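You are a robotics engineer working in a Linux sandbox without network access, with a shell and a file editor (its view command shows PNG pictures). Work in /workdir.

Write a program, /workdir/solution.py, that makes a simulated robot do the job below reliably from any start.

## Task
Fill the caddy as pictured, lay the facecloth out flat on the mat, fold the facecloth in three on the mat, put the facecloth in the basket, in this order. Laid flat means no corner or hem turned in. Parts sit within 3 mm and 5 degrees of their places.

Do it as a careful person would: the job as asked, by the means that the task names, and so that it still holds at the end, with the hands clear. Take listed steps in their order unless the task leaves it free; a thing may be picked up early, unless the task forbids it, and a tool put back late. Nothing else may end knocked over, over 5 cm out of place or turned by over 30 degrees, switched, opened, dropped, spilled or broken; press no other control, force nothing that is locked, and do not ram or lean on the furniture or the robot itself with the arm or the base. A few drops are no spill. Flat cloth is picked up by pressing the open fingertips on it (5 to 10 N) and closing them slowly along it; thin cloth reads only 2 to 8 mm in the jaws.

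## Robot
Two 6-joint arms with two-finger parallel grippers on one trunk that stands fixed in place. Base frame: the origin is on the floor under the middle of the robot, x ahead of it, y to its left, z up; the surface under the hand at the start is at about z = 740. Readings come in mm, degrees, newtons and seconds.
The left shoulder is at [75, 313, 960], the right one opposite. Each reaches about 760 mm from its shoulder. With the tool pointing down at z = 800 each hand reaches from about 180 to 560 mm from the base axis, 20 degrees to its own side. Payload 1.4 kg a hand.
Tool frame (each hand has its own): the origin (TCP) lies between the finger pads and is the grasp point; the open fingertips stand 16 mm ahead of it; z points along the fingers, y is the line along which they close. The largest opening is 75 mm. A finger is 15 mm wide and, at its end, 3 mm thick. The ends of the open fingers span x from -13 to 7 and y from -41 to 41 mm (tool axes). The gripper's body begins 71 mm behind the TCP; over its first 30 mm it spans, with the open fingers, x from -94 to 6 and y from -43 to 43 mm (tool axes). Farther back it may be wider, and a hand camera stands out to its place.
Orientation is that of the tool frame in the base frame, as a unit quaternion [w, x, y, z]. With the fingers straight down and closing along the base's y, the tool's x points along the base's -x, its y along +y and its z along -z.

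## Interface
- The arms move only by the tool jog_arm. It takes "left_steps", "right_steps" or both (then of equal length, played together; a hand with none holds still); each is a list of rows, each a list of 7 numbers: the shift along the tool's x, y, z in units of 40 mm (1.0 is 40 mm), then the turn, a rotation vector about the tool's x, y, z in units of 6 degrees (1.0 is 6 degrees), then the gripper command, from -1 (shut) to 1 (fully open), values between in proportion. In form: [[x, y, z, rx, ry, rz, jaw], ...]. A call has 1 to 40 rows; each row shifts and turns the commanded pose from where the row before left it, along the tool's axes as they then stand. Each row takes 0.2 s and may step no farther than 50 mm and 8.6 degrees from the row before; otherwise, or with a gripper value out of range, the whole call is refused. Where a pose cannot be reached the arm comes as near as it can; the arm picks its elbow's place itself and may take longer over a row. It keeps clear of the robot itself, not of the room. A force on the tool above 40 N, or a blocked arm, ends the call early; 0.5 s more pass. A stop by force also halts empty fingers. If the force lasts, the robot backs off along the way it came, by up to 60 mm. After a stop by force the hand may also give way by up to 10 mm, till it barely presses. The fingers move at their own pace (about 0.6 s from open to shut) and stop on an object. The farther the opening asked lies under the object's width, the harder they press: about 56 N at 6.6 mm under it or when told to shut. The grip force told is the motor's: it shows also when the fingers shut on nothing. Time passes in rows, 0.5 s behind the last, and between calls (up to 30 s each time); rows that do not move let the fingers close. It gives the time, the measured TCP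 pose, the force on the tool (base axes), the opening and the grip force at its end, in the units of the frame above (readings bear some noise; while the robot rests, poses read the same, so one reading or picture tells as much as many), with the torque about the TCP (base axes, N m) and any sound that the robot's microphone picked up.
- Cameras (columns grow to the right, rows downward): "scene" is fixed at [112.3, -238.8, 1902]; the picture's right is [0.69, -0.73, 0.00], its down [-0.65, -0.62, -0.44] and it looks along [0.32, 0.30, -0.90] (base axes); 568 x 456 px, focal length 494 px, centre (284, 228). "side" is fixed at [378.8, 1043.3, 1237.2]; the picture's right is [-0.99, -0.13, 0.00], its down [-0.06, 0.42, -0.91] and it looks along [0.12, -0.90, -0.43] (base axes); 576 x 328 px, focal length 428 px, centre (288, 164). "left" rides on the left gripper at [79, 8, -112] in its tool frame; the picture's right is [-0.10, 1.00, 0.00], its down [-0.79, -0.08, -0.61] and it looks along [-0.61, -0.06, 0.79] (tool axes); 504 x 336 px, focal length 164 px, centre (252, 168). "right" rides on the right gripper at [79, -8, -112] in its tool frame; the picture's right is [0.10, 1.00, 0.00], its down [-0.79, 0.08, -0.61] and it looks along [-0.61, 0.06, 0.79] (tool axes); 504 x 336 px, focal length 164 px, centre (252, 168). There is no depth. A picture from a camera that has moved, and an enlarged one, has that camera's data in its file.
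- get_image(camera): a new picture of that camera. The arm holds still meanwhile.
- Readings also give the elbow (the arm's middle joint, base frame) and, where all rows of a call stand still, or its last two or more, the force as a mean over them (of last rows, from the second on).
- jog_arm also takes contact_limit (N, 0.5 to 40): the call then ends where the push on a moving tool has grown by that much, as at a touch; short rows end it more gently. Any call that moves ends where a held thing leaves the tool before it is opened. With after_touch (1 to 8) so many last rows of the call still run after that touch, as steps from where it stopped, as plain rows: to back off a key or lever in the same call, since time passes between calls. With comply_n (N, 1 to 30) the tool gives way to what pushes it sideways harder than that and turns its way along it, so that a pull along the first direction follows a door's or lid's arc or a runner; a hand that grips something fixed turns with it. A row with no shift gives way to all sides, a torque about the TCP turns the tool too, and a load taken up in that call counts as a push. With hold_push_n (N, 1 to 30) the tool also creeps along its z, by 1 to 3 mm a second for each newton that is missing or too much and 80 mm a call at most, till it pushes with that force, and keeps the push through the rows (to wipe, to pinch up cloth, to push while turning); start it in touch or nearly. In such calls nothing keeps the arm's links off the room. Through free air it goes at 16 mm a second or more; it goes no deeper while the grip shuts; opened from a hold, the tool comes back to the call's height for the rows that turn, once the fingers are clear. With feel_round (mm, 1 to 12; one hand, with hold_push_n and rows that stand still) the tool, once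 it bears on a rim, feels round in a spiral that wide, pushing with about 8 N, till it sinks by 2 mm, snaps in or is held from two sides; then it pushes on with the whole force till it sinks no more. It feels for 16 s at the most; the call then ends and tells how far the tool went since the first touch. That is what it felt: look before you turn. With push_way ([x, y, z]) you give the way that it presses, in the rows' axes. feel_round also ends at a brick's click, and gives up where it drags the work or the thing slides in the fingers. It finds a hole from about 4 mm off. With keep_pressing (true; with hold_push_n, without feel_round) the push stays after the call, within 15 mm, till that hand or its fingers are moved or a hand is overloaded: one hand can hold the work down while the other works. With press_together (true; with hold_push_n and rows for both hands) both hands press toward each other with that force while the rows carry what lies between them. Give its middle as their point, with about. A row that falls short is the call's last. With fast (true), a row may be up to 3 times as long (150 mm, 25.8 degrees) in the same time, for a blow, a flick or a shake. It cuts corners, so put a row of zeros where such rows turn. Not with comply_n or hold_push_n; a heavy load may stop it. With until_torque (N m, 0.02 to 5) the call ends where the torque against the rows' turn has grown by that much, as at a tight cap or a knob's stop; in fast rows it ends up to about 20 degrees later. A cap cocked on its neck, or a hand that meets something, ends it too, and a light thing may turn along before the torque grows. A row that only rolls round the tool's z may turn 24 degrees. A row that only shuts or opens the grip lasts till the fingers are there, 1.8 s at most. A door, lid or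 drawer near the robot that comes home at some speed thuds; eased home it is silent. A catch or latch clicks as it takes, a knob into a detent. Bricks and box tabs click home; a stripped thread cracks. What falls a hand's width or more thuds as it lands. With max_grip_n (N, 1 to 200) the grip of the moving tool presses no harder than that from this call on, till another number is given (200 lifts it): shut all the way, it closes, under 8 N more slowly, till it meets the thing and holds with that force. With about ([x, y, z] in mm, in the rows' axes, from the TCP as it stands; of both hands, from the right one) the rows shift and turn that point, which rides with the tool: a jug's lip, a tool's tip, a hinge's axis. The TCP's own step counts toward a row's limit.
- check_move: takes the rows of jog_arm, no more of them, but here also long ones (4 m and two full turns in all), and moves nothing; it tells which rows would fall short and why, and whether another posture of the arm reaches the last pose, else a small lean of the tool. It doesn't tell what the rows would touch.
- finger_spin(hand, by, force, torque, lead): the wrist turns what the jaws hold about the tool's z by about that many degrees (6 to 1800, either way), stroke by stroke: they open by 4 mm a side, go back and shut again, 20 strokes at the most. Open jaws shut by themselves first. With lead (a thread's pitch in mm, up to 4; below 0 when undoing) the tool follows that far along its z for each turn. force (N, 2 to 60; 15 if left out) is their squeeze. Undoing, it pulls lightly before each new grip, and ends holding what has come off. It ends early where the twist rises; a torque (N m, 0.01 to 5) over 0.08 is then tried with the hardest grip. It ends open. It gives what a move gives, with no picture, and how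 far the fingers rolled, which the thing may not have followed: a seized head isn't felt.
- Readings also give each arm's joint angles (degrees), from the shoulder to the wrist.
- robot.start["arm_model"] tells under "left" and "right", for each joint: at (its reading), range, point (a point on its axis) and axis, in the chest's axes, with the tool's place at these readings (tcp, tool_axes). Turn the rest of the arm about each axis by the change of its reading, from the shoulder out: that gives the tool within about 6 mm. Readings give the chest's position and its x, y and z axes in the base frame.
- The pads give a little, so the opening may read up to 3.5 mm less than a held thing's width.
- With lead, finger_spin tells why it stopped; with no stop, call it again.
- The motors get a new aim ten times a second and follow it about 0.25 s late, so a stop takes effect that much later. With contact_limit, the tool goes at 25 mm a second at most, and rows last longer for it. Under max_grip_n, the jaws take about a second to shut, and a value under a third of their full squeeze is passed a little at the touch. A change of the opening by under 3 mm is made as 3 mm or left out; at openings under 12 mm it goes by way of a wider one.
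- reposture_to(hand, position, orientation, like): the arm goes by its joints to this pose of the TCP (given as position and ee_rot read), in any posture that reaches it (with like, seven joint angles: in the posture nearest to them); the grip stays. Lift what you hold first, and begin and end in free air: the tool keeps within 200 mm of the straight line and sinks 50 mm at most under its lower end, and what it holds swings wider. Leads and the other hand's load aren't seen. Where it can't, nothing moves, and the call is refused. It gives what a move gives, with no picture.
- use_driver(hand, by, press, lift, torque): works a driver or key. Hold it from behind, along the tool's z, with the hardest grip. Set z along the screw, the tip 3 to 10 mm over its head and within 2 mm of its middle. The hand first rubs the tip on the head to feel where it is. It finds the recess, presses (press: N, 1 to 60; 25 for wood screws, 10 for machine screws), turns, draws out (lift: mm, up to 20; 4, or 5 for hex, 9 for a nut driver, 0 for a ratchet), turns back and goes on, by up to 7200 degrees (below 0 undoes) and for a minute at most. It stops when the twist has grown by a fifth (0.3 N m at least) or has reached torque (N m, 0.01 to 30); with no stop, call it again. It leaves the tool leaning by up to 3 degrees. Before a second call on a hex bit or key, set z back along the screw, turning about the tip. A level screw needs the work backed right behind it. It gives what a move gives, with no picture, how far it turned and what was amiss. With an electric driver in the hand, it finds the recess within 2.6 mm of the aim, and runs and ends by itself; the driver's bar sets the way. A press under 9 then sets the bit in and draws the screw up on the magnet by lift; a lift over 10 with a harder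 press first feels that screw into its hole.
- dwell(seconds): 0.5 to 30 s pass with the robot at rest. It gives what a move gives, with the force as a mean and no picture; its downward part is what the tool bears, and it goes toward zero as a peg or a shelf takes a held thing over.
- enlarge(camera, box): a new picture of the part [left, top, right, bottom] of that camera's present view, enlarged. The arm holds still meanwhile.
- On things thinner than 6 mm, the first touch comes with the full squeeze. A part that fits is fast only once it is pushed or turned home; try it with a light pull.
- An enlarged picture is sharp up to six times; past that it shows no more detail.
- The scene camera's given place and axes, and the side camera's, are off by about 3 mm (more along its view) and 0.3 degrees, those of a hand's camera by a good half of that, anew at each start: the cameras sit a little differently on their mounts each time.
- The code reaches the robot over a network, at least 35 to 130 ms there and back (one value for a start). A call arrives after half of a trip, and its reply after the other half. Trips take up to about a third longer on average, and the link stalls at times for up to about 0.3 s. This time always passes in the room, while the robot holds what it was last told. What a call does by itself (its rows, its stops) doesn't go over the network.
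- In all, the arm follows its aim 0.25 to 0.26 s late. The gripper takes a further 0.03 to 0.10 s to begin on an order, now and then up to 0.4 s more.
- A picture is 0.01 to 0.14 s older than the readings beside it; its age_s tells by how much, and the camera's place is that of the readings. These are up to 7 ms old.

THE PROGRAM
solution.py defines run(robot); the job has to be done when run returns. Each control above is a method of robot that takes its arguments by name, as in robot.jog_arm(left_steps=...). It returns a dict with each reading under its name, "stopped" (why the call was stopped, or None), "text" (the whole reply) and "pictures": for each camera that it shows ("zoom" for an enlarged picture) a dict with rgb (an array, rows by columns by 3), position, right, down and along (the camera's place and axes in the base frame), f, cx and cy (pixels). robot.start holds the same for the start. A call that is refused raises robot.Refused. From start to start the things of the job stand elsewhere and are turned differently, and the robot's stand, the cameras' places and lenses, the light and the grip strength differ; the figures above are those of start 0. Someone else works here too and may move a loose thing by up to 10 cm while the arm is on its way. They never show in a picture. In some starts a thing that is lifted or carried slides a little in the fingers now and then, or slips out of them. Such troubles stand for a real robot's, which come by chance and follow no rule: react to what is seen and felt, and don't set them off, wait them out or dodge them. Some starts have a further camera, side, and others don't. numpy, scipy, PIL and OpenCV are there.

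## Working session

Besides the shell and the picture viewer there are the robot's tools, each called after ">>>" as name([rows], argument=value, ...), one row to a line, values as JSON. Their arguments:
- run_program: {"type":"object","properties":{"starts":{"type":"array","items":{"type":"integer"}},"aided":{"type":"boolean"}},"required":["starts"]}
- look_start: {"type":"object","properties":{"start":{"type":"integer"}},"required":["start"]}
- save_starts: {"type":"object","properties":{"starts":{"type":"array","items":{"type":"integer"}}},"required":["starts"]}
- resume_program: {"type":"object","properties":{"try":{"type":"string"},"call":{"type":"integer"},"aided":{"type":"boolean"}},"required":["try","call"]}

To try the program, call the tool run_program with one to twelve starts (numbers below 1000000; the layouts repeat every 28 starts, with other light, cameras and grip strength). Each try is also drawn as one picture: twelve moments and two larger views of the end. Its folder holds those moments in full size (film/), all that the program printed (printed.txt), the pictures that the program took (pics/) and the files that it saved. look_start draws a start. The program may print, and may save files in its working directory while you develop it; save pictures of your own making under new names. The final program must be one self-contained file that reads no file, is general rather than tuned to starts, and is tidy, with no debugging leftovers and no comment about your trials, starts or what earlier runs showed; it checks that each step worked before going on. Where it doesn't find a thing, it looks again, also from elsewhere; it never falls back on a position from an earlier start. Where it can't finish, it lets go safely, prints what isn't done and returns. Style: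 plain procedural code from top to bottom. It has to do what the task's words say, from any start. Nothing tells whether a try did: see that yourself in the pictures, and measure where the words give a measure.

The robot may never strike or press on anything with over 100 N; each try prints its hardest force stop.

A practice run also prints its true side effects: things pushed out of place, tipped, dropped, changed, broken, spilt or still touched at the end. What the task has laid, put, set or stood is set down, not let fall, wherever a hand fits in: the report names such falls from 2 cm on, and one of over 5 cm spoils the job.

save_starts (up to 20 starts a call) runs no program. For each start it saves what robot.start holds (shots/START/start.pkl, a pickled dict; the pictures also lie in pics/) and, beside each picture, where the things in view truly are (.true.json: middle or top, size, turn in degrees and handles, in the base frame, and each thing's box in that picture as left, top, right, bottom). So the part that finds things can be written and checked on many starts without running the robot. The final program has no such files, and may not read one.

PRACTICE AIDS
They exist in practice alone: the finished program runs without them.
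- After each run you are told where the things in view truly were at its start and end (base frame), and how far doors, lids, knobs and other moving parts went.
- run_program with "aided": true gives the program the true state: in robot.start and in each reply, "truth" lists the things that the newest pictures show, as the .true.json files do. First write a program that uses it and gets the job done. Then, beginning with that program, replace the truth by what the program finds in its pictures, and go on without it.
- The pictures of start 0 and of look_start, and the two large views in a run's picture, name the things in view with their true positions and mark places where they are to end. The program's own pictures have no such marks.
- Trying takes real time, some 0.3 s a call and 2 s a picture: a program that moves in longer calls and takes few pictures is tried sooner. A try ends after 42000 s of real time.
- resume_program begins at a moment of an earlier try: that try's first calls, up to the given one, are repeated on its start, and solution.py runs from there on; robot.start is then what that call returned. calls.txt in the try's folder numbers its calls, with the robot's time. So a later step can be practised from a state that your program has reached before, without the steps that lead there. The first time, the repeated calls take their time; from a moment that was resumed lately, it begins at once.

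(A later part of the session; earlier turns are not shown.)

```bash
cd /workdir && cat src/p5_items.py src/p6_plan.py
```

```text
# ---------------------------------------------------------------- the toiletries

# Each has its origin at the middle of its foot, and its x along the longer side of its pocket.
ORANGE, PINK, BLUE, GOLD, WHITE, LABEL = 3, 4, 5, 6, 7, 8
ITEMS = {"shampoo": (ORANGE, vec(28, 28, 77)), "lotion": (WHITE, vec(28, 28, 77)),
         "soap": (PINK, vec(50, 18, 48)), "dental kit": (BLUE, vec(25, 20, 85))}
BOTTLES = ("shampoo", "lotion")
SHOULDER, NECK, CAP_RADIUS = 57.0, 64.0, 9.5
POCKET_FLOOR = TABLE + 6


def colour_share(kind, c):
    """How surely (0 to 1) a balanced colour is of this kind."""
    red, yellow = -greenness(c), (c[..., 1] - c[..., 2]) / (lightness(c) + 0.05)
    if kind == ORANGE:
        return ramp(red, 0.12, 0.3) * ramp(yellow, 0.0, 0.04) * ramp(red - yellow, 0.0, 0.1)
    if kind == PINK:
        return ramp(red, 0.1, 0.2) * ramp(-yellow, -0.04, 0.0)
    if kind == BLUE:
        return ramp(-yellow, 0.05, 0.15) * ramp(-red, 0.0, 0.05)
    if kind == GOLD:
        return ramp(yellow, 0.16, 0.3) * ramp(red, -0.02, 0.06) * ramp(yellow - red, -0.1, 0.05) * ramp(lightness(c), 0.12, 0.2)
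    return ramp(-np.abs(red), -0.24, -0.12) * ramp(-np.abs(yellow), -0.29, -0.2) * ramp(lightness(c), 0.17, 0.3)


def item_score(kinds, inner, outer, step):
    """Edge strength for the outline of a toiletry; about 1 is clear."""
    value = np.zeros(inner.shape[:-1])
    for kind in np.unique(kinds):
        colour = ORANGE if kind == LABEL else kind
        inside = colour_share(colour, inner) * (1 - colour_share(colour, outer) * (0.0 if kind == WHITE else 0.85))
        value = np.where(kinds == kind, np.maximum(inside, colour_share(WHITE, inner) * (kind == LABEL)), value)
    return value * np.linalg.norm(step, axis=-1) / (lightness(inner + outer) * 0.08 + 0.04)


def item_parts(name):
    """Upright prisms (colour, corners, foot, top) that make up the item."""
    colour, size = ITEMS[name]
    if name in BOTTLES:
        ring = circle(1.0, 0, 36)[:, 0, :2]
        return [(colour, ring * size[0] / 2, 0.0, SHOULDER), (GOLD, ring * CAP_RADIUS, NECK, size[2])]
    return [(colour, size[:2] / 2 * [[1, 1], [-1, 1], [-1, -1], [1, -1]], 0.0, size[2])]


def prism_edges(corners, foot, top, kind):
    """Points on a prism's edges, with their kind and the faces (a point and the normal) to their left and right."""
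    edges, faces = [], []
    for before, a, b in zip(np.roll(corners, 1, 0), corners, np.roll(corners, -1, 0)):
        normal, earlier = np.cross(at(b - a, 0), UP), np.cross(at(a - before, 0), UP)
        for p, q, left, right in ((at(a, top), at(b, top), UP, normal), (at(a, foot), at(b, foot), normal, -UP),
                                  (at(a, foot), at(a, top), earlier, normal)):
            edges.append(segment(p, q, 2.5 if p[2] != q[2] else 1.5))
            faces.append(np.tile([left, right], (len(edges[-1]), 1, 1)))
    edges = np.concatenate(edges)
    return edges, np.concatenate(faces), np.where((kind == ORANGE) & (np.abs(edges[:, 0, 2] - 28) < 16), LABEL, kind)


ITEM_EDGES = {name: [np.concatenate(column) for column in
                     zip(*[prism_edges(corners, foot, top, kind) for kind, corners, foot, top in item_parts(name)])]
              for name in ITEMS}


def item_edges(cam, name, pose, chosen=None):
    """The item's edges, and which of them form its outline as this camera sees it."""
    edges, faces, kinds = ITEM_EDGES[name]
    origin, R = pose
    eye = R.T @ (cam["position"] - origin) - edges[:, 0]
    left, right = ((faces[:, k] * eye).sum(1) > 0 for k in (0, 1))
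    eye /= np.linalg.norm(eye, axis=1, keepdims=True)
    outline = (left != right) & (np.abs((eye * edges[:, 1]).sum(1)) < 0.95)
    if name in BOTTLES:
        outline &= ~np.isin(edges[:, 0, 2], (SHOULDER, NECK)) | (eye[:, 2] > 0.9)
    edges = posed(edges, origin, R)
    edges[right, 1] *= -1
    return cam, edges, kinds, outline & ((edges[:, 0] - cam["position"]) @ cam["along"] > 25)


def resting_ways(name):
    """Orientations in which the item can rest on a table, each with the height of its middle; upright comes first."""
    size = ITEMS[name][1]
    ways = [(np.eye(3), size[2] / 2), (rot([np.pi / 2, 0, 0]), size[1] / 2)]
    return ways + [(rot([0, np.pi / 2, 0]), size[0] / 2)] * (name == "dental kit")


def resting_pose(name, way, x, floor):
    """The pose of an item that rests this way with its middle over x[:2], turned by x[2]."""
    R, height = resting_ways(name)[way]
    R = turn(x[2]) @ R
    return at(x, floor + height) - R[:, 2] * ITEMS[name][1][2] / 2, R


def resting_place(name, pose):
    """The way in which the item rests at this pose, and the place (x, y, yaw) of its middle."""
    way = int(np.argmax([abs(R[2] @ pose[1][2]) for R, _ in resting_ways(name)]))
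    return way, np.r_[middle(name, pose)[:2], heading((pose[1] @ resting_ways(name)[way][0].T)[:, 0])]


def middle(name, pose):
    return pose[0] + pose[1][:, 2] * ITEMS[name][1][2] / 2


def upright(pose):
    return pose[1][2, 2] > 0.95


def beyond(points, place, size):
    """How far the points lie outside a rectangle of this size at place (x, y, yaw); below 0 inside."""
    local = (np.asarray(points)[..., :2] - place[:2]) @ turn(place[2])[:2, :2]
    return (np.abs(local) - np.array(size) / 2).max(-1)


def floor_under(p):
    if beyond(p, S["caddy"], CADDY_SIZE) < -4:
        return CADDY_TOP
    return MAT_TOP if beyond(p, S["mat"], MAT_SIZE) < 0 else TABLE


def in_work_area(p):
    """Whether this place is on the table, in front of the instruction cards."""
    return -260 < p[0] - S["mat"][0] < 215 and -250 < p[1] - S["mat"][1] < 620


def colour_blobs(cam, image, kind, area):
    """Centres (pixels) of the patches of this colour that cover at least so many square mm, largest first."""
    mask = ndimage.binary_opening(colour_share(kind, cv2.GaussianBlur(image, (0, 0), 0.8)) > 0.5, np.ones((2, 2)))
    _, _, stats, centres = cv2.connectedComponentsWithStats(mask.astype(np.uint8))
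    places = on_level(cam, centres + 0.5, TABLE + 40)
    sizes = stats[:, 4] * ((places - cam["position"]) @ cam["along"] / cam["f"]) ** 2
    return [centres[i] + 0.5 for i in np.argsort(-sizes) if i and sizes[i] > area and in_work_area(places[i])]


def outline_share(kinds, found):
    """How much of the outline was found; a bottle's cap and body count equally."""
    shares = [found[part].sum() / max(12, part.sum()) for part in (kinds == GOLD, kinds != GOLD) if part.any()]
    return float(np.mean(shares)) if shares else 0.0


def fit_resting(cam, image, name, way, guess, reach=6.0):
    """Fit a resting item near the guess (x, y, yaw). Returns its pose and the share of its outline that was found."""
    floor = floor_under(guess)
    scale = cam["f"] / norm(at(guess, TABLE + 30) - cam["position"])
    x, kinds, found, _ = fit_edges(image, lambda x: item_edges(cam, name, resting_pose(name, way, x, floor + x[3])),
                                   np.r_[guess, 0], [10, 10, 15, 1.2],
                                   np.geomspace(max(3, reach * scale), max(2, 1.8 * scale), 4), item_score)
    return resting_pose(name, way, x, floor + x[3]), outline_share(kinds, found)


def search_item(cam, name):
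    """The pose of a loose item anywhere in this picture, standing or lying, or None."""
    image, (colour, size) = balanced(cam), ITEMS[name]
    marks = [(GOLD, 50, 70.0)] * (name in BOTTLES) + [(colour, 200, size[2] * 0.55)] * (colour != WHITE)
    best, most = None, 0.45 if colour == WHITE else 0.33
    for pixel, mark in [(pixel, mark) for kind, area, mark in marks for pixel in colour_blobs(cam, image, kind, area)[:8]]:
        for way in range(len(resting_ways(name))):
            guesses = []
            for yaw in np.arange(0, 360 if way else 1, 12) if name in BOTTLES else np.arange(0, 180, 15):
                origin, R = resting_pose(name, way, vec(0, 0, yaw), floor_under(on_level(cam, pixel, TABLE + 40)))
                spot = origin + R[:, 2] * mark
                x = np.r_[(on_level(cam, pixel, spot[2]) - spot)[:2], yaw]
                gap = max(1.5, 3 * cam["f"] / norm(at(x, TABLE) - cam["position"]))
                model = item_edges(cam, name, (origin + at(x, 0), R))
                guesses.append((edge_support(image, *model, item_score, gap) / (model[3].sum() + 1), x))
            for support, x in sorted(guesses, key=lambda guess: -guess[0])[:2]:
                pose, share = fit_resting(cam, image, name, way, x) if support > 0.08 else (None, 0)
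                share -= 0.08 * (way > 0)
                if share > most and (name not in BOTTLES or body_is_orange(cam, image, pose) == (colour == ORANGE)):
                    best, most = pose, share
    debug_fit("search", cam, name, best, most)  # dbg
    return best


def body_is_orange(cam, image, pose):
    points = np.array([circle(12, z, 16)[:, 0] for z in range(6, 62, 5)]) @ pose[1].T + pose[0]
    return colour_share(ORANGE, sample(image, project(cam, points))).mean() > 0.15


# ---------------------------------------------------------------- planning a grasp

def hand_points(width):
    """Points on the fingers, the gripper's body and its camera at this opening (tool frame of the left hand)."""
    points = []
    for up, front, thick in ((0, -13, 4), (10, -20, 6), (20, -27, 8), (30, -34, 10), (40, -42, 13), (50, -52, 16),
                             (62, -72, 21), (75, -94, 23)):
        points += [(x, side * (width / 2 + out), 16 - up) for x in np.linspace(front, 7, 3 + up // 8)
                   for side in (-1, 1) for out in (0, thick)]
    points += [(x, y, z) for x in np.linspace(-94, 10, 8) for y in np.linspace(-55, 55, 9) for z in (-68, -100)]
    points += [(x, y, z) for x in (20, 35, 50, 65, 80, 97) for y in (-6, 8, 22) for z in (-100, -130)]
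    return np.array(points, float)


def item_points(name):
    """Points on the body of an item, in its own frame."""
    _, corners, _, top = item_parts(name)[0]
    ring = corners[::3] if name in BOTTLES else np.concatenate(rectangle(*ITEMS[name][1][:2], 0, 6))[:, 0, :2]
    return np.array([at(p, z) for p in ring for z in (0, top / 2, top)])


def gap_to_item(points, name, pose):
    local = (points - pose[0]) @ pose[1]
    size = ITEMS[name][1]
    if name in BOTTLES:
        radial = np.hypot(local[..., 0], local[..., 1])
        return np.minimum(np.maximum(radial - size[0] / 2, np.maximum(local[..., 2] - NECK + 3, -local[..., 2])),
                          np.maximum(radial - CAP_RADIUS, np.abs(local[..., 2] - size[2] / 2) - size[2] / 2))
    return (np.abs(local - [0, 0, size[2] / 2]) - size / 2).max(-1)


def gap_to_things(points, skip=None):
    """The least gap from these points to the caddy, the cards behind it and every item but one."""
    gaps = [np.maximum(S["mat"][0] + 225 - points[..., 0], points[..., 2] - TABLE - 260),
            np.maximum(beyond(points, S["caddy"], CADDY_SIZE), points[..., 2] - CADDY_TOP)]
    gaps += [gap_to_item(points, name, pose) for name, pose in item_poses().items() if name != skip]
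    return float(np.min(gaps))


def seat(name):
    """The pose of the item in its pocket."""
    R = turn(S["caddy"][2])
    return at(S["caddy"], POCKET_FLOOR) + R[:, 1] * POCKETS[name][0], R


def item_poses():
    return {name: seat(name) if name in S["seated"] else pose for name, pose in S["items"].items()
            if pose is not None or name in S["seated"]}


def grasp_width(name, pose, R):
    size = ITEMS[name][1]
    return size[0] if name in BOTTLES else float(np.abs(pose[1].T @ R[:, 1]) @ size)


def grasps(name, pose, pitch, every):
    """Tool poses that hold a standing or lying item, each with the width held."""
    if upright(pose):
        yaws = np.arange(-120, 121, 15.0) if name in BOTTLES else heading(pose[1][:, 0]) + np.arange(0, 360, every)
        point = pose[0] + UP * {"soap": 39, "dental kit": 58}.get(name, 44)
    else:
        yaws = heading(pose[1][:, 2]) + vec(0, 180)
        point = at(pose[0] + pose[1][:, 2] * (32 if name == "soap" else 42), floor_under(middle(name, pose)))
        point[2] += 17 if pitch > 20 else 15
    for yaw in yaws:
        R = attitude(yaw, pitch)
        yield (point - R @ vec(-4, 0, 7), R), grasp_width(name, pose, R)


def pose_merit(name, pose, width, lift, enough):
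    """How good a place this is for the hand: below 0 if it cannot go there, else the higher the roomier."""
    points = hand_points(width) @ pose[1].T + pose[0]
    gap = gap_to_things(points, name)
    if gap < min(2.0, enough / 4) or points[:, 2].min() < TABLE + 1:
        return -1.0
    room = min(solve("left", *p)[1] for p in (pose, raised(pose, lift)))
    swivel = abs(wrap(yaw_of(pose) - heading(from_shoulder("left", pose[0]))))
    return -1.0 if room < 5 else 1 + min(gap, enough) / enough * 3 + min(room, 10) / 10 - min(swivel, 120) / 120


def like_goals(name, pose, goal, held):
    """The goal, turned about the vertical in all the ways that serve as well."""
    if upright(goal) and (name in BOTTLES or not upright(pose)):
        yaws = (S["caddy"][2] + vec(0, 10, -10, 45, 60, -60, -30) if upright(pose)
                else heading(from_shoulder("left", goal[0])) + vec(0, 45, -45, 100, -100))
        return [(goal[0], turn(yaw - yaw_of(combined(goal, held))) @ goal[1]) for yaw in yaws]
    return [goal, (goal[0], goal[1] @ turn(180))]


def plan_transfer(name, pose, goals, pitches=(5, 12, 19, 26, 32, 38, 44), every=180, enough=10):
    """A grasp for the item with which the hand can also set it at one of these poses: (grasp, width, goal) or None."""
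    best, most = None, 0.0
    for pitch in pitches:
        if most > 9.6 - abs(pitch) / 25:
            break
        places = {}
        for grasp, width in grasps(name, pose, pitch, every):
            merit = pose_merit(name, grasp, width + 16, 45, 10) - abs(pitch) / 100
            held = combined(inverted(pose), grasp)
            for goal in [like for goal in goals for like in like_goals(name, pose, goal, held)] if merit > -0.5 else []:
                place = combined(goal, held)
                key = tuple(np.round(np.r_[place[0], 20 * place[1].ravel(), width]))
                if key not in places:
                    places[key] = pose_merit(name, place, width + 4, 50, enough)
                if places[key] > 0 and merit + places[key] - abs(pitch) * 0.03 > most:
                    best, most = (grasp, width, goal), merit + places[key] - abs(pitch) * 0.03
    return best


def free_spots(name):
    """Upright poses on clear parts of the mat, the easiest for the left hand first."""
    spots = [at(S["mat"][:2] + [dx, dy], MAT_TOP) for dx in (-120, -70, -20) for dy in (120, 60, 0, -60)]
    spots = [p for p in spots if gap_to_things(p + UP * vec(5, 25)[:, None], name) > 70]
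    return [(p, turn(S["caddy"][2])) for p in sorted(spots, key=lambda p: abs(norm(from_shoulder("left", p)) - 380))[:4]]


def plan_seating(name):
    pose = S["items"][name]
    return plan_transfer(name, pose, [seat(name)], enough=2.4) if upright(pose) else None


def plan_setting_aside(name):
    """A transfer to the mat that leaves the item easier to take: stood up and squared, or at least turned."""
    pose, spots = S["items"][name], free_spots(name)
    if upright(pose):
        return plan_transfer(name, pose, spots, every=90)
    way = resting_place(name, pose)[0]
    across = heading(resting_ways(name)[way][0][:, 2])
    turned = [resting_pose(name, way, np.r_[p[:2], heading(from_shoulder("left", p)) + swivel - across], p[2])
              for p, _ in spots for swivel in (103, -103)]
    return plan_transfer(name, pose, spots, (-36, 42)) or plan_transfer(name, pose, turned, (0, 12, 24, 32))


def in_the_way(name, planner):
    """The loose item without which the planner would find a way, or None."""
    items = S["items"]
    for other in [other for other in items if other not in (name, *S["seated"]) and items[other] is not None]:
        S["items"] = {**items, other: None}
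        plan = planner(name)
        S["items"] = items
        if plan is not None:
            return other
    return None


def next_transfer(name):
    """What brings this item nearer to its pocket: (the item to move, its plan, whether that seats it) or None."""
    for planner in (plan_seating, plan_setting_aside):
        plan = planner(name)
        if plan is not None:
            return name, plan, planner is plan_seating
        other = in_the_way(name, planner)
        plan = other and plan_setting_aside(other)
        if plan is not None:
            return other, plan, False
    return None
```

```bash
cd /workdir && cat src/p7_caddy.py src/p8_see_cloth.py
```

```text
# ---------------------------------------------------------------- seeing the toiletries closely

def item_box(name, pose, margin=0.0):
    size = ITEMS[name][1]
    corners = np.array([[a, b, c] for a in (-1, 1) for b in (-1, 1) for c in (-1, 1)]) * (size / 2 + margin)
    return corners @ pose[1].T + middle(name, pose)


def survey_items():
    """Find the items that are not yet in the caddy."""
    missing = [name for name in ITEMS if name not in S["seated"]]
    areas = [block(S["mat"][:2] + [-30, y], 210, 230, TABLE + 60) for y in (330, 40)]
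    for cam in views_of(S["mat"][:2] + [-30, 300], areas):
        S["items"].update({name: search_item(cam, name) for name in missing})
        missing = [name for name in missing if S["items"][name] is None]
        if not missing:
            return


def sight_item(name):
    """Where the left hand's camera finds the item, looking first where it was last seen, or None."""
    pose = S["items"][name]
    cam = hand_view("left", item_box(name, pose, 16))
    seen, share = fit_resting(cam, balanced(cam), name, *resting_place(name, pose), 9)
    debug_fit("sight", cam, name, seen, share)  # dbg
    return seen if share > 0.45 else None


def moved(pose, x):
    return pose[0] + x[:3], rot(np.radians(x[3:6])) @ pose[1]


def fit_loosely(cam, image, name, pose, spread, reach, lowest):
    """Fit an item that may be shifted and tilted any way; only its outline above the height lowest is used."""
    def model(x):
        _, edges, kinds, visible = item_edges(cam, name, moved(pose, x))
        return cam, edges, kinds, visible & (edges[:, 0, 2] > lowest)

    scale = cam["f"] / norm(pose[0] - cam["position"])
    x, kinds, found, _ = fit_edges(image, model, np.zeros(6), spread, np.geomspace(max(3, reach * scale), 2.5, 5), item_score)
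    return moved(pose, x), outline_share(kinds[kinds != GOLD], found[kinds != GOLD])


def shadow_mask(cam, bodies, spread=9):
    """The pixels that these convex bodies, given by their corners, cover."""
    mask = np.zeros(cam["rgb"].shape[:2], np.uint8)
    for corners in bodies:
        if ((corners - cam["position"]) @ cam["along"]).min() > 10:
            cv2.fillConvexPoly(mask, cv2.convexHull(project(cam, corners).astype(np.int32)), 1)
    return cv2.dilate(mask, np.ones((spread, spread), np.uint8)).astype(np.float32)


def item_hull(name, pose):
    return [np.array([at(p, z) for p in corners for z in (foot, top)]) @ pose[1].T + pose[0]
            for _, corners, foot, top in item_parts(name)]


def sight_at_pocket(name, pose, spread, lowest=-np.inf):
    """Measure in one picture how an item near this pose stands to its pocket. Returns its pose, or None.

    The pose is given as if the caddy stood just where it is believed to, so that the arm's errors drop out.
    """
    pivot = at(seat(name)[0], CADDY_TOP)
    cam = hand_view("left", np.r_[item_box(name, pose, 8), block(pivot, 40, 60, CADDY_TOP, S["caddy"][2])])
    image, scale = balanced(cam), cam["f"] / norm(pivot - cam["position"])
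    view = nudged(cam, S["offset"], pivot)
    debug_case(view, name, pose, spread, lowest)  # dbg
    fits = [fit_loosely(view, image, name, pose, np.array(spread) * slack, 4 * slack, lowest) for slack in (1, 2, 4)]
    pose, share = max(zip(fits, (0, 0.05, 0.12)), key=lambda fit: fit[0][1] - fit[1])[0]
    print("  fits", [round(f[1], 2) for f in fits])  # dbg
    debug_fit("held", view, name, pose, share)  # dbg
    others = [hull for other, p in item_poses().items() if other != name for hull in item_hull(other, p)]
    mask = shadow_mask(view, item_hull(name, pose) + others)

    def model(x):
        shifted, edges, kinds, visible = landmark_edges(nudged(view, x, pivot), caddy=S["caddy"])
        return shifted, edges, kinds, visible & (sample(mask, project(shifted, edges[None, :, 0]))[0] < 0.5)

    fits = [fit_edges(image, model, np.zeros(6), [4, 4, 3, 0.4, 0.4, 1.5], np.geomspace(r * scale, 2.5, 6), landmark_score)
            for r in (3, 9)]
    x, _, found, _ = max(fits, key=lambda fit: fit[2].sum())
    debug_caddy(model(x), x, found)  # dbg
    if share < 0.25 or found.sum() < max(15, 0.25 * len(found)):
        return None
    S["offset"] = S["offset"] + x
    Q = rot(np.radians(x[3:]))
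    return pivot + x[:3] + Q @ (pose[0] - pivot), Q @ pose[1]


def seated(name):
    """Whether the left hand's camera sees the item standing in its pocket."""
    seen = sight_at_pocket(name, seat(name), [1.5, 1.5, 3, 2, 2, 2], CADDY_TOP + 2)
    print("seated", None if seen is None else (seen[0] - seat(name)[0], np.degrees(rotvec(seen[1]))), true_item(name))  # dbg
    return seen is not None and norm(seen[0] - seat(name)[0]) < 5 and seen[1][2, 2] > 0.99


def inspect_pocket(name):
    """Go and look whether the item stands in its pocket."""
    views = [(seat(name)[0] + UP * 100, attitude(S["caddy"][2], pitch)) for pitch in range(10, 50, 5)]
    travel("left", next((view for view in views if reachable("left", [view])), views[-1]), {"left": 60})
    S["offset"] = np.zeros(6)
    return seated(name)


# ---------------------------------------------------------------- filling the caddy

ITEM_GRIP = 22.0            # newtons: firm, but kind to a carton


def holding(width):
    return abs(opening("left") - width + 1) < 4.5


def travel(hand, goal, jaws=None, height=890):
    """Go over everything on the table to this pose. Returns why it stopped early, or None."""
    rise([hand], height)
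    over = raised(goal, max(0, height - goal[0][2]))
    out = unit(from_shoulder(hand, goal[0]))
    choices = [(at(over[0][:2] - back * out, over[0][2]), rot(np.radians(lean) * vec(out[1], -out[0], 0)) @ goal[1])
               for back in (0, 20, 40) for lean in (0, 5, 10, 20)]
    return (move({hand: [next((pose for pose in choices if reachable(hand, [pose], 2)), goal)]}, jaws, straight=False)
            or move({hand: [goal]}, speed=150, still=1))


def take(name, grasp, width):
    """Bring the hand over the item and look again; grip it if it is still there. Returns its pose in the tool frame."""
    expected = S["items"][name]
    hover = raised(grasp, max(40, item_box(name, expected)[:, 2].max() + 32 - grasp[0][2]))
    if travel("left", hover, {"left": width + 16}):
        return None
    sight_landmarks("left")
    seen = sight_item(name)
    if seen is None or norm(middle(name, seen) - middle(name, expected)) > 12:
        return None
    if name in BOTTLES and upright(seen):
        seen = seen[0], expected[1]
    grasp = combined(seen, combined(inverted(expected), grasp))
    settle({"left": (at(grasp[0], hover[0][2]), grasp[1])}, 2.5, 3)
    if creep({"left": raised(grasp, 10)}):
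        return None
    settle({"left": grasp}, 1.8, 3)
    held = combined(inverted(tool_pose("left")), seen)
    grip({"left": 0}, max_grip_n=ITEM_GRIP)
    show("left", "gripped")  # dbg
    if not holding(width):
        grip({"left": width + 16})
        return None
    held[0][1] = 0
    return held


def carry_height(name, held, start, end, width):
    """The least height above the table at which hand and item pass everything on the way from start to end."""
    points = np.r_[hand_points(width), item_points(name) @ held[1].T + held[0]]
    for height in (45, 60, 75, 100, 120):
        (P0, R0), (P1, R1) = (combined((at(pose[0], TABLE + height), pose[1]), inverted(held)) for pose in (start, end))
        gaps = [gap_to_things(points @ (R0 @ rot(s * rotvec(R0.T @ R1))).T + P0 + s * (P1 - P0), name) for s in np.linspace(0, 1, 25)]
        if min(gaps[2:20]) > 13 and min(gaps) > 2:
            break
    return height


def carry(name, held, goal, width):
    """Carry the held item, no higher than need be, to above the goal. Returns whether it got there in the hand."""
    start = combined(tool_pose("left"), held)
    height = carry_height(name, held, start, goal, width)
    way = [combined((at(pose[0], TABLE + height), pose[1]), inverted(held)) for pose in (start, goal)]
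    stopped = move({"left": way}, speed=120)
    print("carry", height, stopped, opening("left"), true_item(name))  # dbg
    return not stopped and holding(width)


def insert(name, held, goal, width):
    """Bring the held item over its pocket by sight, then feel it in and press it home. Returns whether it sank."""
    size, square = ITEMS[name][1], name not in BOTTLES
    rim = at(goal[0], CADDY_TOP)
    ahead = at(direction(yaw_of(combined(goal, inverted(held)))), 0)
    aside = np.cross(UP, ahead)
    lean = np.radians(4.0 * square * ahead - (5.0 if name == "soap" else 7.5) * aside)
    dip = size[0] / 2 * abs(lean @ aside) + size[1] / 2 * abs(lean @ ahead)

    def tool_at(forward, left, depth, share):
        Q = rot(share * lean)
        return {"left": combined((rim + forward * ahead + left * square * aside - depth * Q[:, 2], Q @ goal[1]), inverted(held))}

    def depth():
        return CADDY_TOP - combined(tool_pose("left"), held)[0][2]

    S["offset"] = np.zeros(6)
    for attempt in range(5):
        leaning = (attempt + LEAN_FIRST) % 2
        settle(tool_at(0, 0, -15 - dip * leaning, leaning), 3, 2, held[0])
        tool = tool_pose("left")
        seen = sight_at_pocket(name, combined(tool, held), [2.5, 1.5, 2.5, 1.5, 3, 1.5]) if holding(width) else None
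        if seen is None:
            return False
        print("held change", combined(inverted(tool), seen)[0] - held[0], np.degrees(rotvec(combined(inverted(tool), seen)[1] @ held[1].T)), "foot", seen[0] - rim, true_item(name))  # dbg
        held = combined(inverted(tool), seen)
        if not square:
            goal = goal[0], turn(heading(ahead) - yaw_of(combined(goal, inverted(held)))) @ goal[1]
        if leaning:
            settle(tool_at(2.5, 2, -dip - 4, 1), 1.3, 4, held[0])
            for where in ((2.5, 2, 4, 1), (-1, -1, 5, 1), (-5, -4, 7, 1), (-2, -2, 11, 0.5), (0, 0, 11, 0)):
                creep(tool_at(*where), held[0])
        else:
            settle(tool_at(0, 0, -5, 0), 1.3, 4, held[0])
        print("before feel", leaning, combined(tool_pose("left"), held)[0] - rim, true_item(name), S["reply"]["clock"])  # dbg
        press("left", 7, 12, feel_round=4)
        print("after feel", combined(tool_pose("left"), held)[0] - rim, true_item(name), S["reply"]["clock"], S["reply"]["left_wrist_force"], [line for line in S["reply"]["text"].split("\n") if ": [" not in line and "truth" not in line[:8]][:2])  # dbg
        renew_aim("left", angles("left"))
        if depth() > 14:
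            return holding(width)
        print("BLOCKED", depth())  # dbg
        creep({"left": raised(tool_pose("left"), 12 + max(0, depth()))})
    return False


def let_go(width):
    """Open the left hand just enough and draw it straight up."""
    P, R = tool_pose("left")
    grip({"left": width + 6})
    creep({"left": (P + UP * 12, R)})
    creep({"left": (P + UP * 38, R)})


def set_down(name, held, goal, width):
    """Set the held item down at this pose."""
    carry(name, held, goal, width)
    if holding(width):
        settle({"left": raised(combined(goal, inverted(held)), 7)}, 3, 2)
        press("left", 2, 10)
        renew_aim("left", angles("left"))
        let_go(width + 6)


def transfer(name, plan, into_pocket):
    """Carry out a plan. Returns whether the item is then seen in its pocket."""
    grasp, width, goal = plan
    print("PLAN", name, into_pocket, round(yaw_of(grasp)), round(pitch_of(grasp)), goal[0], upright(goal), S["reply"]["clock"])  # dbg
    held = take(name, grasp, width)
    if held is None:
        print("NOT TAKEN", true_item(name))  # dbg
        return False
    if into_pocket and carry(name, held, goal, width) and insert(name, held, goal, width):
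        let_go(width)
        return seated(name) or inspect_pocket(name)
    if holding(width):
        print("SET DOWN")  # dbg
        set_down(name, held, (free_spots(name)[0][0], goal[1]) if into_pocket else goal, width)
    return False


def fill(name):
    """Put one item into its pocket, looking afresh before every attempt. Returns whether it is seen there."""
    for _ in range(10):
        find_caddy()
        survey_items()
        pose = S["items"][name]
        done = (pose is None or beyond(pose[0], S["caddy"], CADDY_SIZE) < 0) and inspect_pocket(name)
        step = None if done or pose is None else next_transfer(name)
        if done or step is not None and transfer(*step):
            S["seated"].append(name)
            return True
        if step is None: print("NO STEP", name, pose, true_item(name))  # dbg
    return False


# ---------------------------------------------------------------- seeing the cloth and the basket

CLOTH = 290.0               # side of the facecloth
CLOTH_TOP = MAT_TOP + 3
BASKET_SIZE, BASKET_TOP = (150.0, 340.0), TABLE + 32


def warmth(c):
    """About 0.55 for the cloth, 0.4 for wicker and 0 or less for the table and the mat."""
    return (c[..., 0] - c[..., 2]) / (c[..., 0] + 0.15)


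def goldenness(c):
    """About 0.38 for the cloth and 0.22 for wicker."""
    return (c[..., 1] - c[..., 2]) / (c[..., 0] + 0.1)


def find_basket():
    place = S["mat"][:2] + [90, -400]
    grid = level_grid(place - [290, 400], place + [260, 300], (TABLE + BASKET_TOP) / 2, 2.0)
    for cam in views_of(place, [block(place, 200, 300, BASKET_TOP)]):
        colours = cv2.GaussianBlur(from_above(cam, balanced(cam), grid), (0, 0), 1.5)
        wicker = ramp(warmth(colours), 0.12, 0.28) * (1 - 0.55 * ramp(goldenness(colours), 0.28, 0.34))
        score, pose = best_matches(wicker, grid, lambda x, y: slab(x, y, BASKET_SIZE, 25), 215, np.arange(-48, 49, 4.0))[0]
        score, pose = best_matches(wicker, grid, lambda x, y: slab(x, y, BASKET_SIZE, 25), 215, pose[2] + np.arange(-3, 4.0))[0]
        print("basket", round(score, 2), pose)  # dbg
        if score > 0.45:
            S["basket"] = pose
            return True
    return False


def cloth_mask(cam, grid):
    """The largest patch of the cloth's colour on this grid; the basket and the caddy are told apart from it."""
    def hidden_by(place, size, top):
        body = block(place, size[0] / 2 + 5, size[1] / 2 + 5, top, place[2])
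        return sample(shadow_mask(cam, [body], 1), project(cam, grid)) > 0.5

    colours = from_above(cam, cv2.GaussianBlur(balanced(cam), (0, 0), 0.7), grid)
    golden = cv2.GaussianBlur(goldenness(colours), (0, 0), 1.5) > 0.315
    solid = ndimage.binary_closing(ndimage.binary_opening(golden, iterations=3), iterations=5)
    mask = (warmth(colours) > 0.27) & ~hidden_by(S["caddy"], CADDY_SIZE, CADDY_TOP + 60)
    mask &= solid | ~hidden_by(S["basket"], BASKET_SIZE, BASKET_TOP)
    labels, count = ndimage.label(ndimage.binary_opening(mask, iterations=1))
    core = ndimage.sum(golden, labels, np.arange(count + 1))
    return ndimage.binary_fill_holes(labels == core[1:].argmax() + 1) if count else mask & False


def outline_of(mask, grid):
    """Points a millimetre apart round the patch, anticlockwise as seen from above."""
    cells = max(cv2.findContours(mask.astype(np.uint8), cv2.RETR_EXTERNAL, cv2.CHAIN_APPROX_NONE)[0], key=len)[:, 0]
    points = ndimage.gaussian_filter1d(grid[cells[:, 1], cells[:, 0], :2], 1.5, axis=0, mode="wrap")
    if cv2.contourArea(points.astype(np.float32), oriented=True) < 0:
        points = points[::-1]
    points = np.r_[points, points[:1]]
    run = np.r_[0, np.cumsum(np.linalg.norm(np.diff(points, axis=0), axis=1))]
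    return np.stack([np.interp(np.arange(run[-1]), run, points[:, k]) for k in (0, 1)], 1)


def cross(a, b):
    return a[..., 0] * b[..., 1] - a[..., 1] * b[..., 0]


def leftward(v):
    return vec(-v[1], v[0])


def corners_of(outline, span=30):
    """The outline's corners in order. Blunt is how far a corner falls short of where its two edges meet."""
    after, before = np.roll(outline, -span, 0) - outline, np.roll(outline, span, 0) - outline
    angle = np.degrees(np.arctan2(cross(after, before), (after * before).sum(1))) % 360
    corners = []
    for i in np.flatnonzero((angle == ndimage.minimum_filter1d(angle, 2 * span + 1, mode="wrap")) & (angle < 132)):
        around = np.roll(outline, -i, 0)
        a, b = unit(around[45] - around[14]), unit(around[-45] - around[-14])
        apex = around[14] + a * cross(around[-14] - around[14], b) / max(cross(a, b), 0.2)
        corners.append({"index": i, "point": outline[i], "after": a, "before": b, "blunt": norm(apex - outline[i]),
                        "angle": float(np.degrees(np.arctan2(cross(a, b), a @ b)) % 360)})
    return corners


def describe_cloth(cam, low, high):
    grid = level_grid(low, high, CLOTH_TOP, 1.0)
    mask = cloth_mask(cam, grid)
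    if mask.sum() < 6000:
        return None
    outline = outline_of(mask, grid)
    return {"outline": outline, "corners": corners_of(outline), "area": float(mask.sum()), "centre": grid[mask].mean(0)[:2]}


def look_at_cloth():
    """The cloth's outline, corners, area and centre as the scene camera sees them with the hands out of the way."""
    for cam in views_of(S["mat"][:2] - [50, 200]):
        cloth = describe_cloth(cam, S["mat"][:2] - [280, 750], S["mat"][:2] + [260, 400])
        if cloth is not None:
            low, high = cloth["outline"].min(0) - 30, cloth["outline"].max(0) + 30
            cam = scene_view(block((low + high) / 2, *(high - low) / 2, CLOTH_TOP))
            cloth = describe_cloth(cam, low, high) or cloth
            debug_cloth(cam, cloth)  # dbg
            return cloth
    return None


def edge_between(cloth, first, second):
    count = (second["index"] - first["index"]) % len(cloth["outline"])
    return np.roll(cloth["outline"], -first["index"], 0)[:count + 1]


def bulge(edge):
    """The farthest that an edge strays from the straight line between its ends."""
    return float(np.abs(cross(edge - edge[0], unit(edge[-1] - edge[0]))).max())


def four_corners(cloth):
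    """Near left, near right, far right and far left corner if the outline has just these four, else None."""
    corners = cloth["corners"]
    if len(corners) != 4:
        return None
    first = int(np.argmax([corner["point"] @ vec(-1, 1) for corner in corners]))
    return corners[first:] + corners[:first]


def lies_flat(cloth):
    """Whether the cloth shows its whole area and four full edges and corners, and lies square on the mat."""
    corners = four_corners(cloth)
    if corners is None:
        return False
    edges = [edge_between(cloth, a, b) for a, b in zip(corners, corners[1:] + corners[:1])]
    print("flat?", round(cloth["area"] / CLOTH ** 2, 3), [(round(norm(e[-1] - e[0])), round(bulge(e))) for e in edges], [(round(c["angle"]), round(c["blunt"])) for c in corners], round(beyond(cloth["outline"], S["mat"], MAT_SIZE).max()), round(heading(edges[0][0] - edges[0][-1]) - 90))  # dbg
    return (cloth["area"] > 0.95 * CLOTH ** 2
            and all(norm(edge[-1] - edge[0]) > CLOTH - 22 and bulge(edge) < 14 for edge in edges)
            and all(abs(corner["angle"] - 90) < 15 and corner["blunt"] < 7 for corner in corners)
            and beyond(cloth["outline"], S["mat"], MAT_SIZE).max() < 3)


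def strip_of(cloth):
    """Middle, direction (to the left), length and width of the least rectangle round the cloth."""
    centre, (a, b), angle = cv2.minAreaRect(cloth["outline"].astype(np.float32))
    along = direction(angle if a > b else angle + 90)
    return vec(*centre), along * np.sign(along[1]), max(a, b), min(a, b)


def is_folded(cloth, slack=0.0):
    """Whether the cloth forms an even strip of its full length and a third of its width."""
    _, _, length, width = strip_of(cloth)
    print("strip?", round(length), round(width), round(cloth["area"] / length / width, 2), round(cloth["area"] / CLOTH ** 2, 3))  # dbg
    return (abs(length - CLOTH) < 22 + slack and -14 - slack < width - CLOTH / 3 < 24 + slack
            and cloth["area"] > (0.84 - slack / 200) * length * width)


def is_in_basket(cloth):
    """Whether all of the cloth shows inside the basket's rim."""
    at_rim = on_level(S["scene"], project(S["scene"], np.c_[cloth["outline"], np.full(len(cloth["outline"]), CLOTH_TOP)]), BASKET_TOP)
    print("over rim", round(beyond(at_rim, S["basket"], BASKET_SIZE).max(), 1))  # dbg
    return beyond(at_rim, S["basket"], BASKET_SIZE).max() < 2
```

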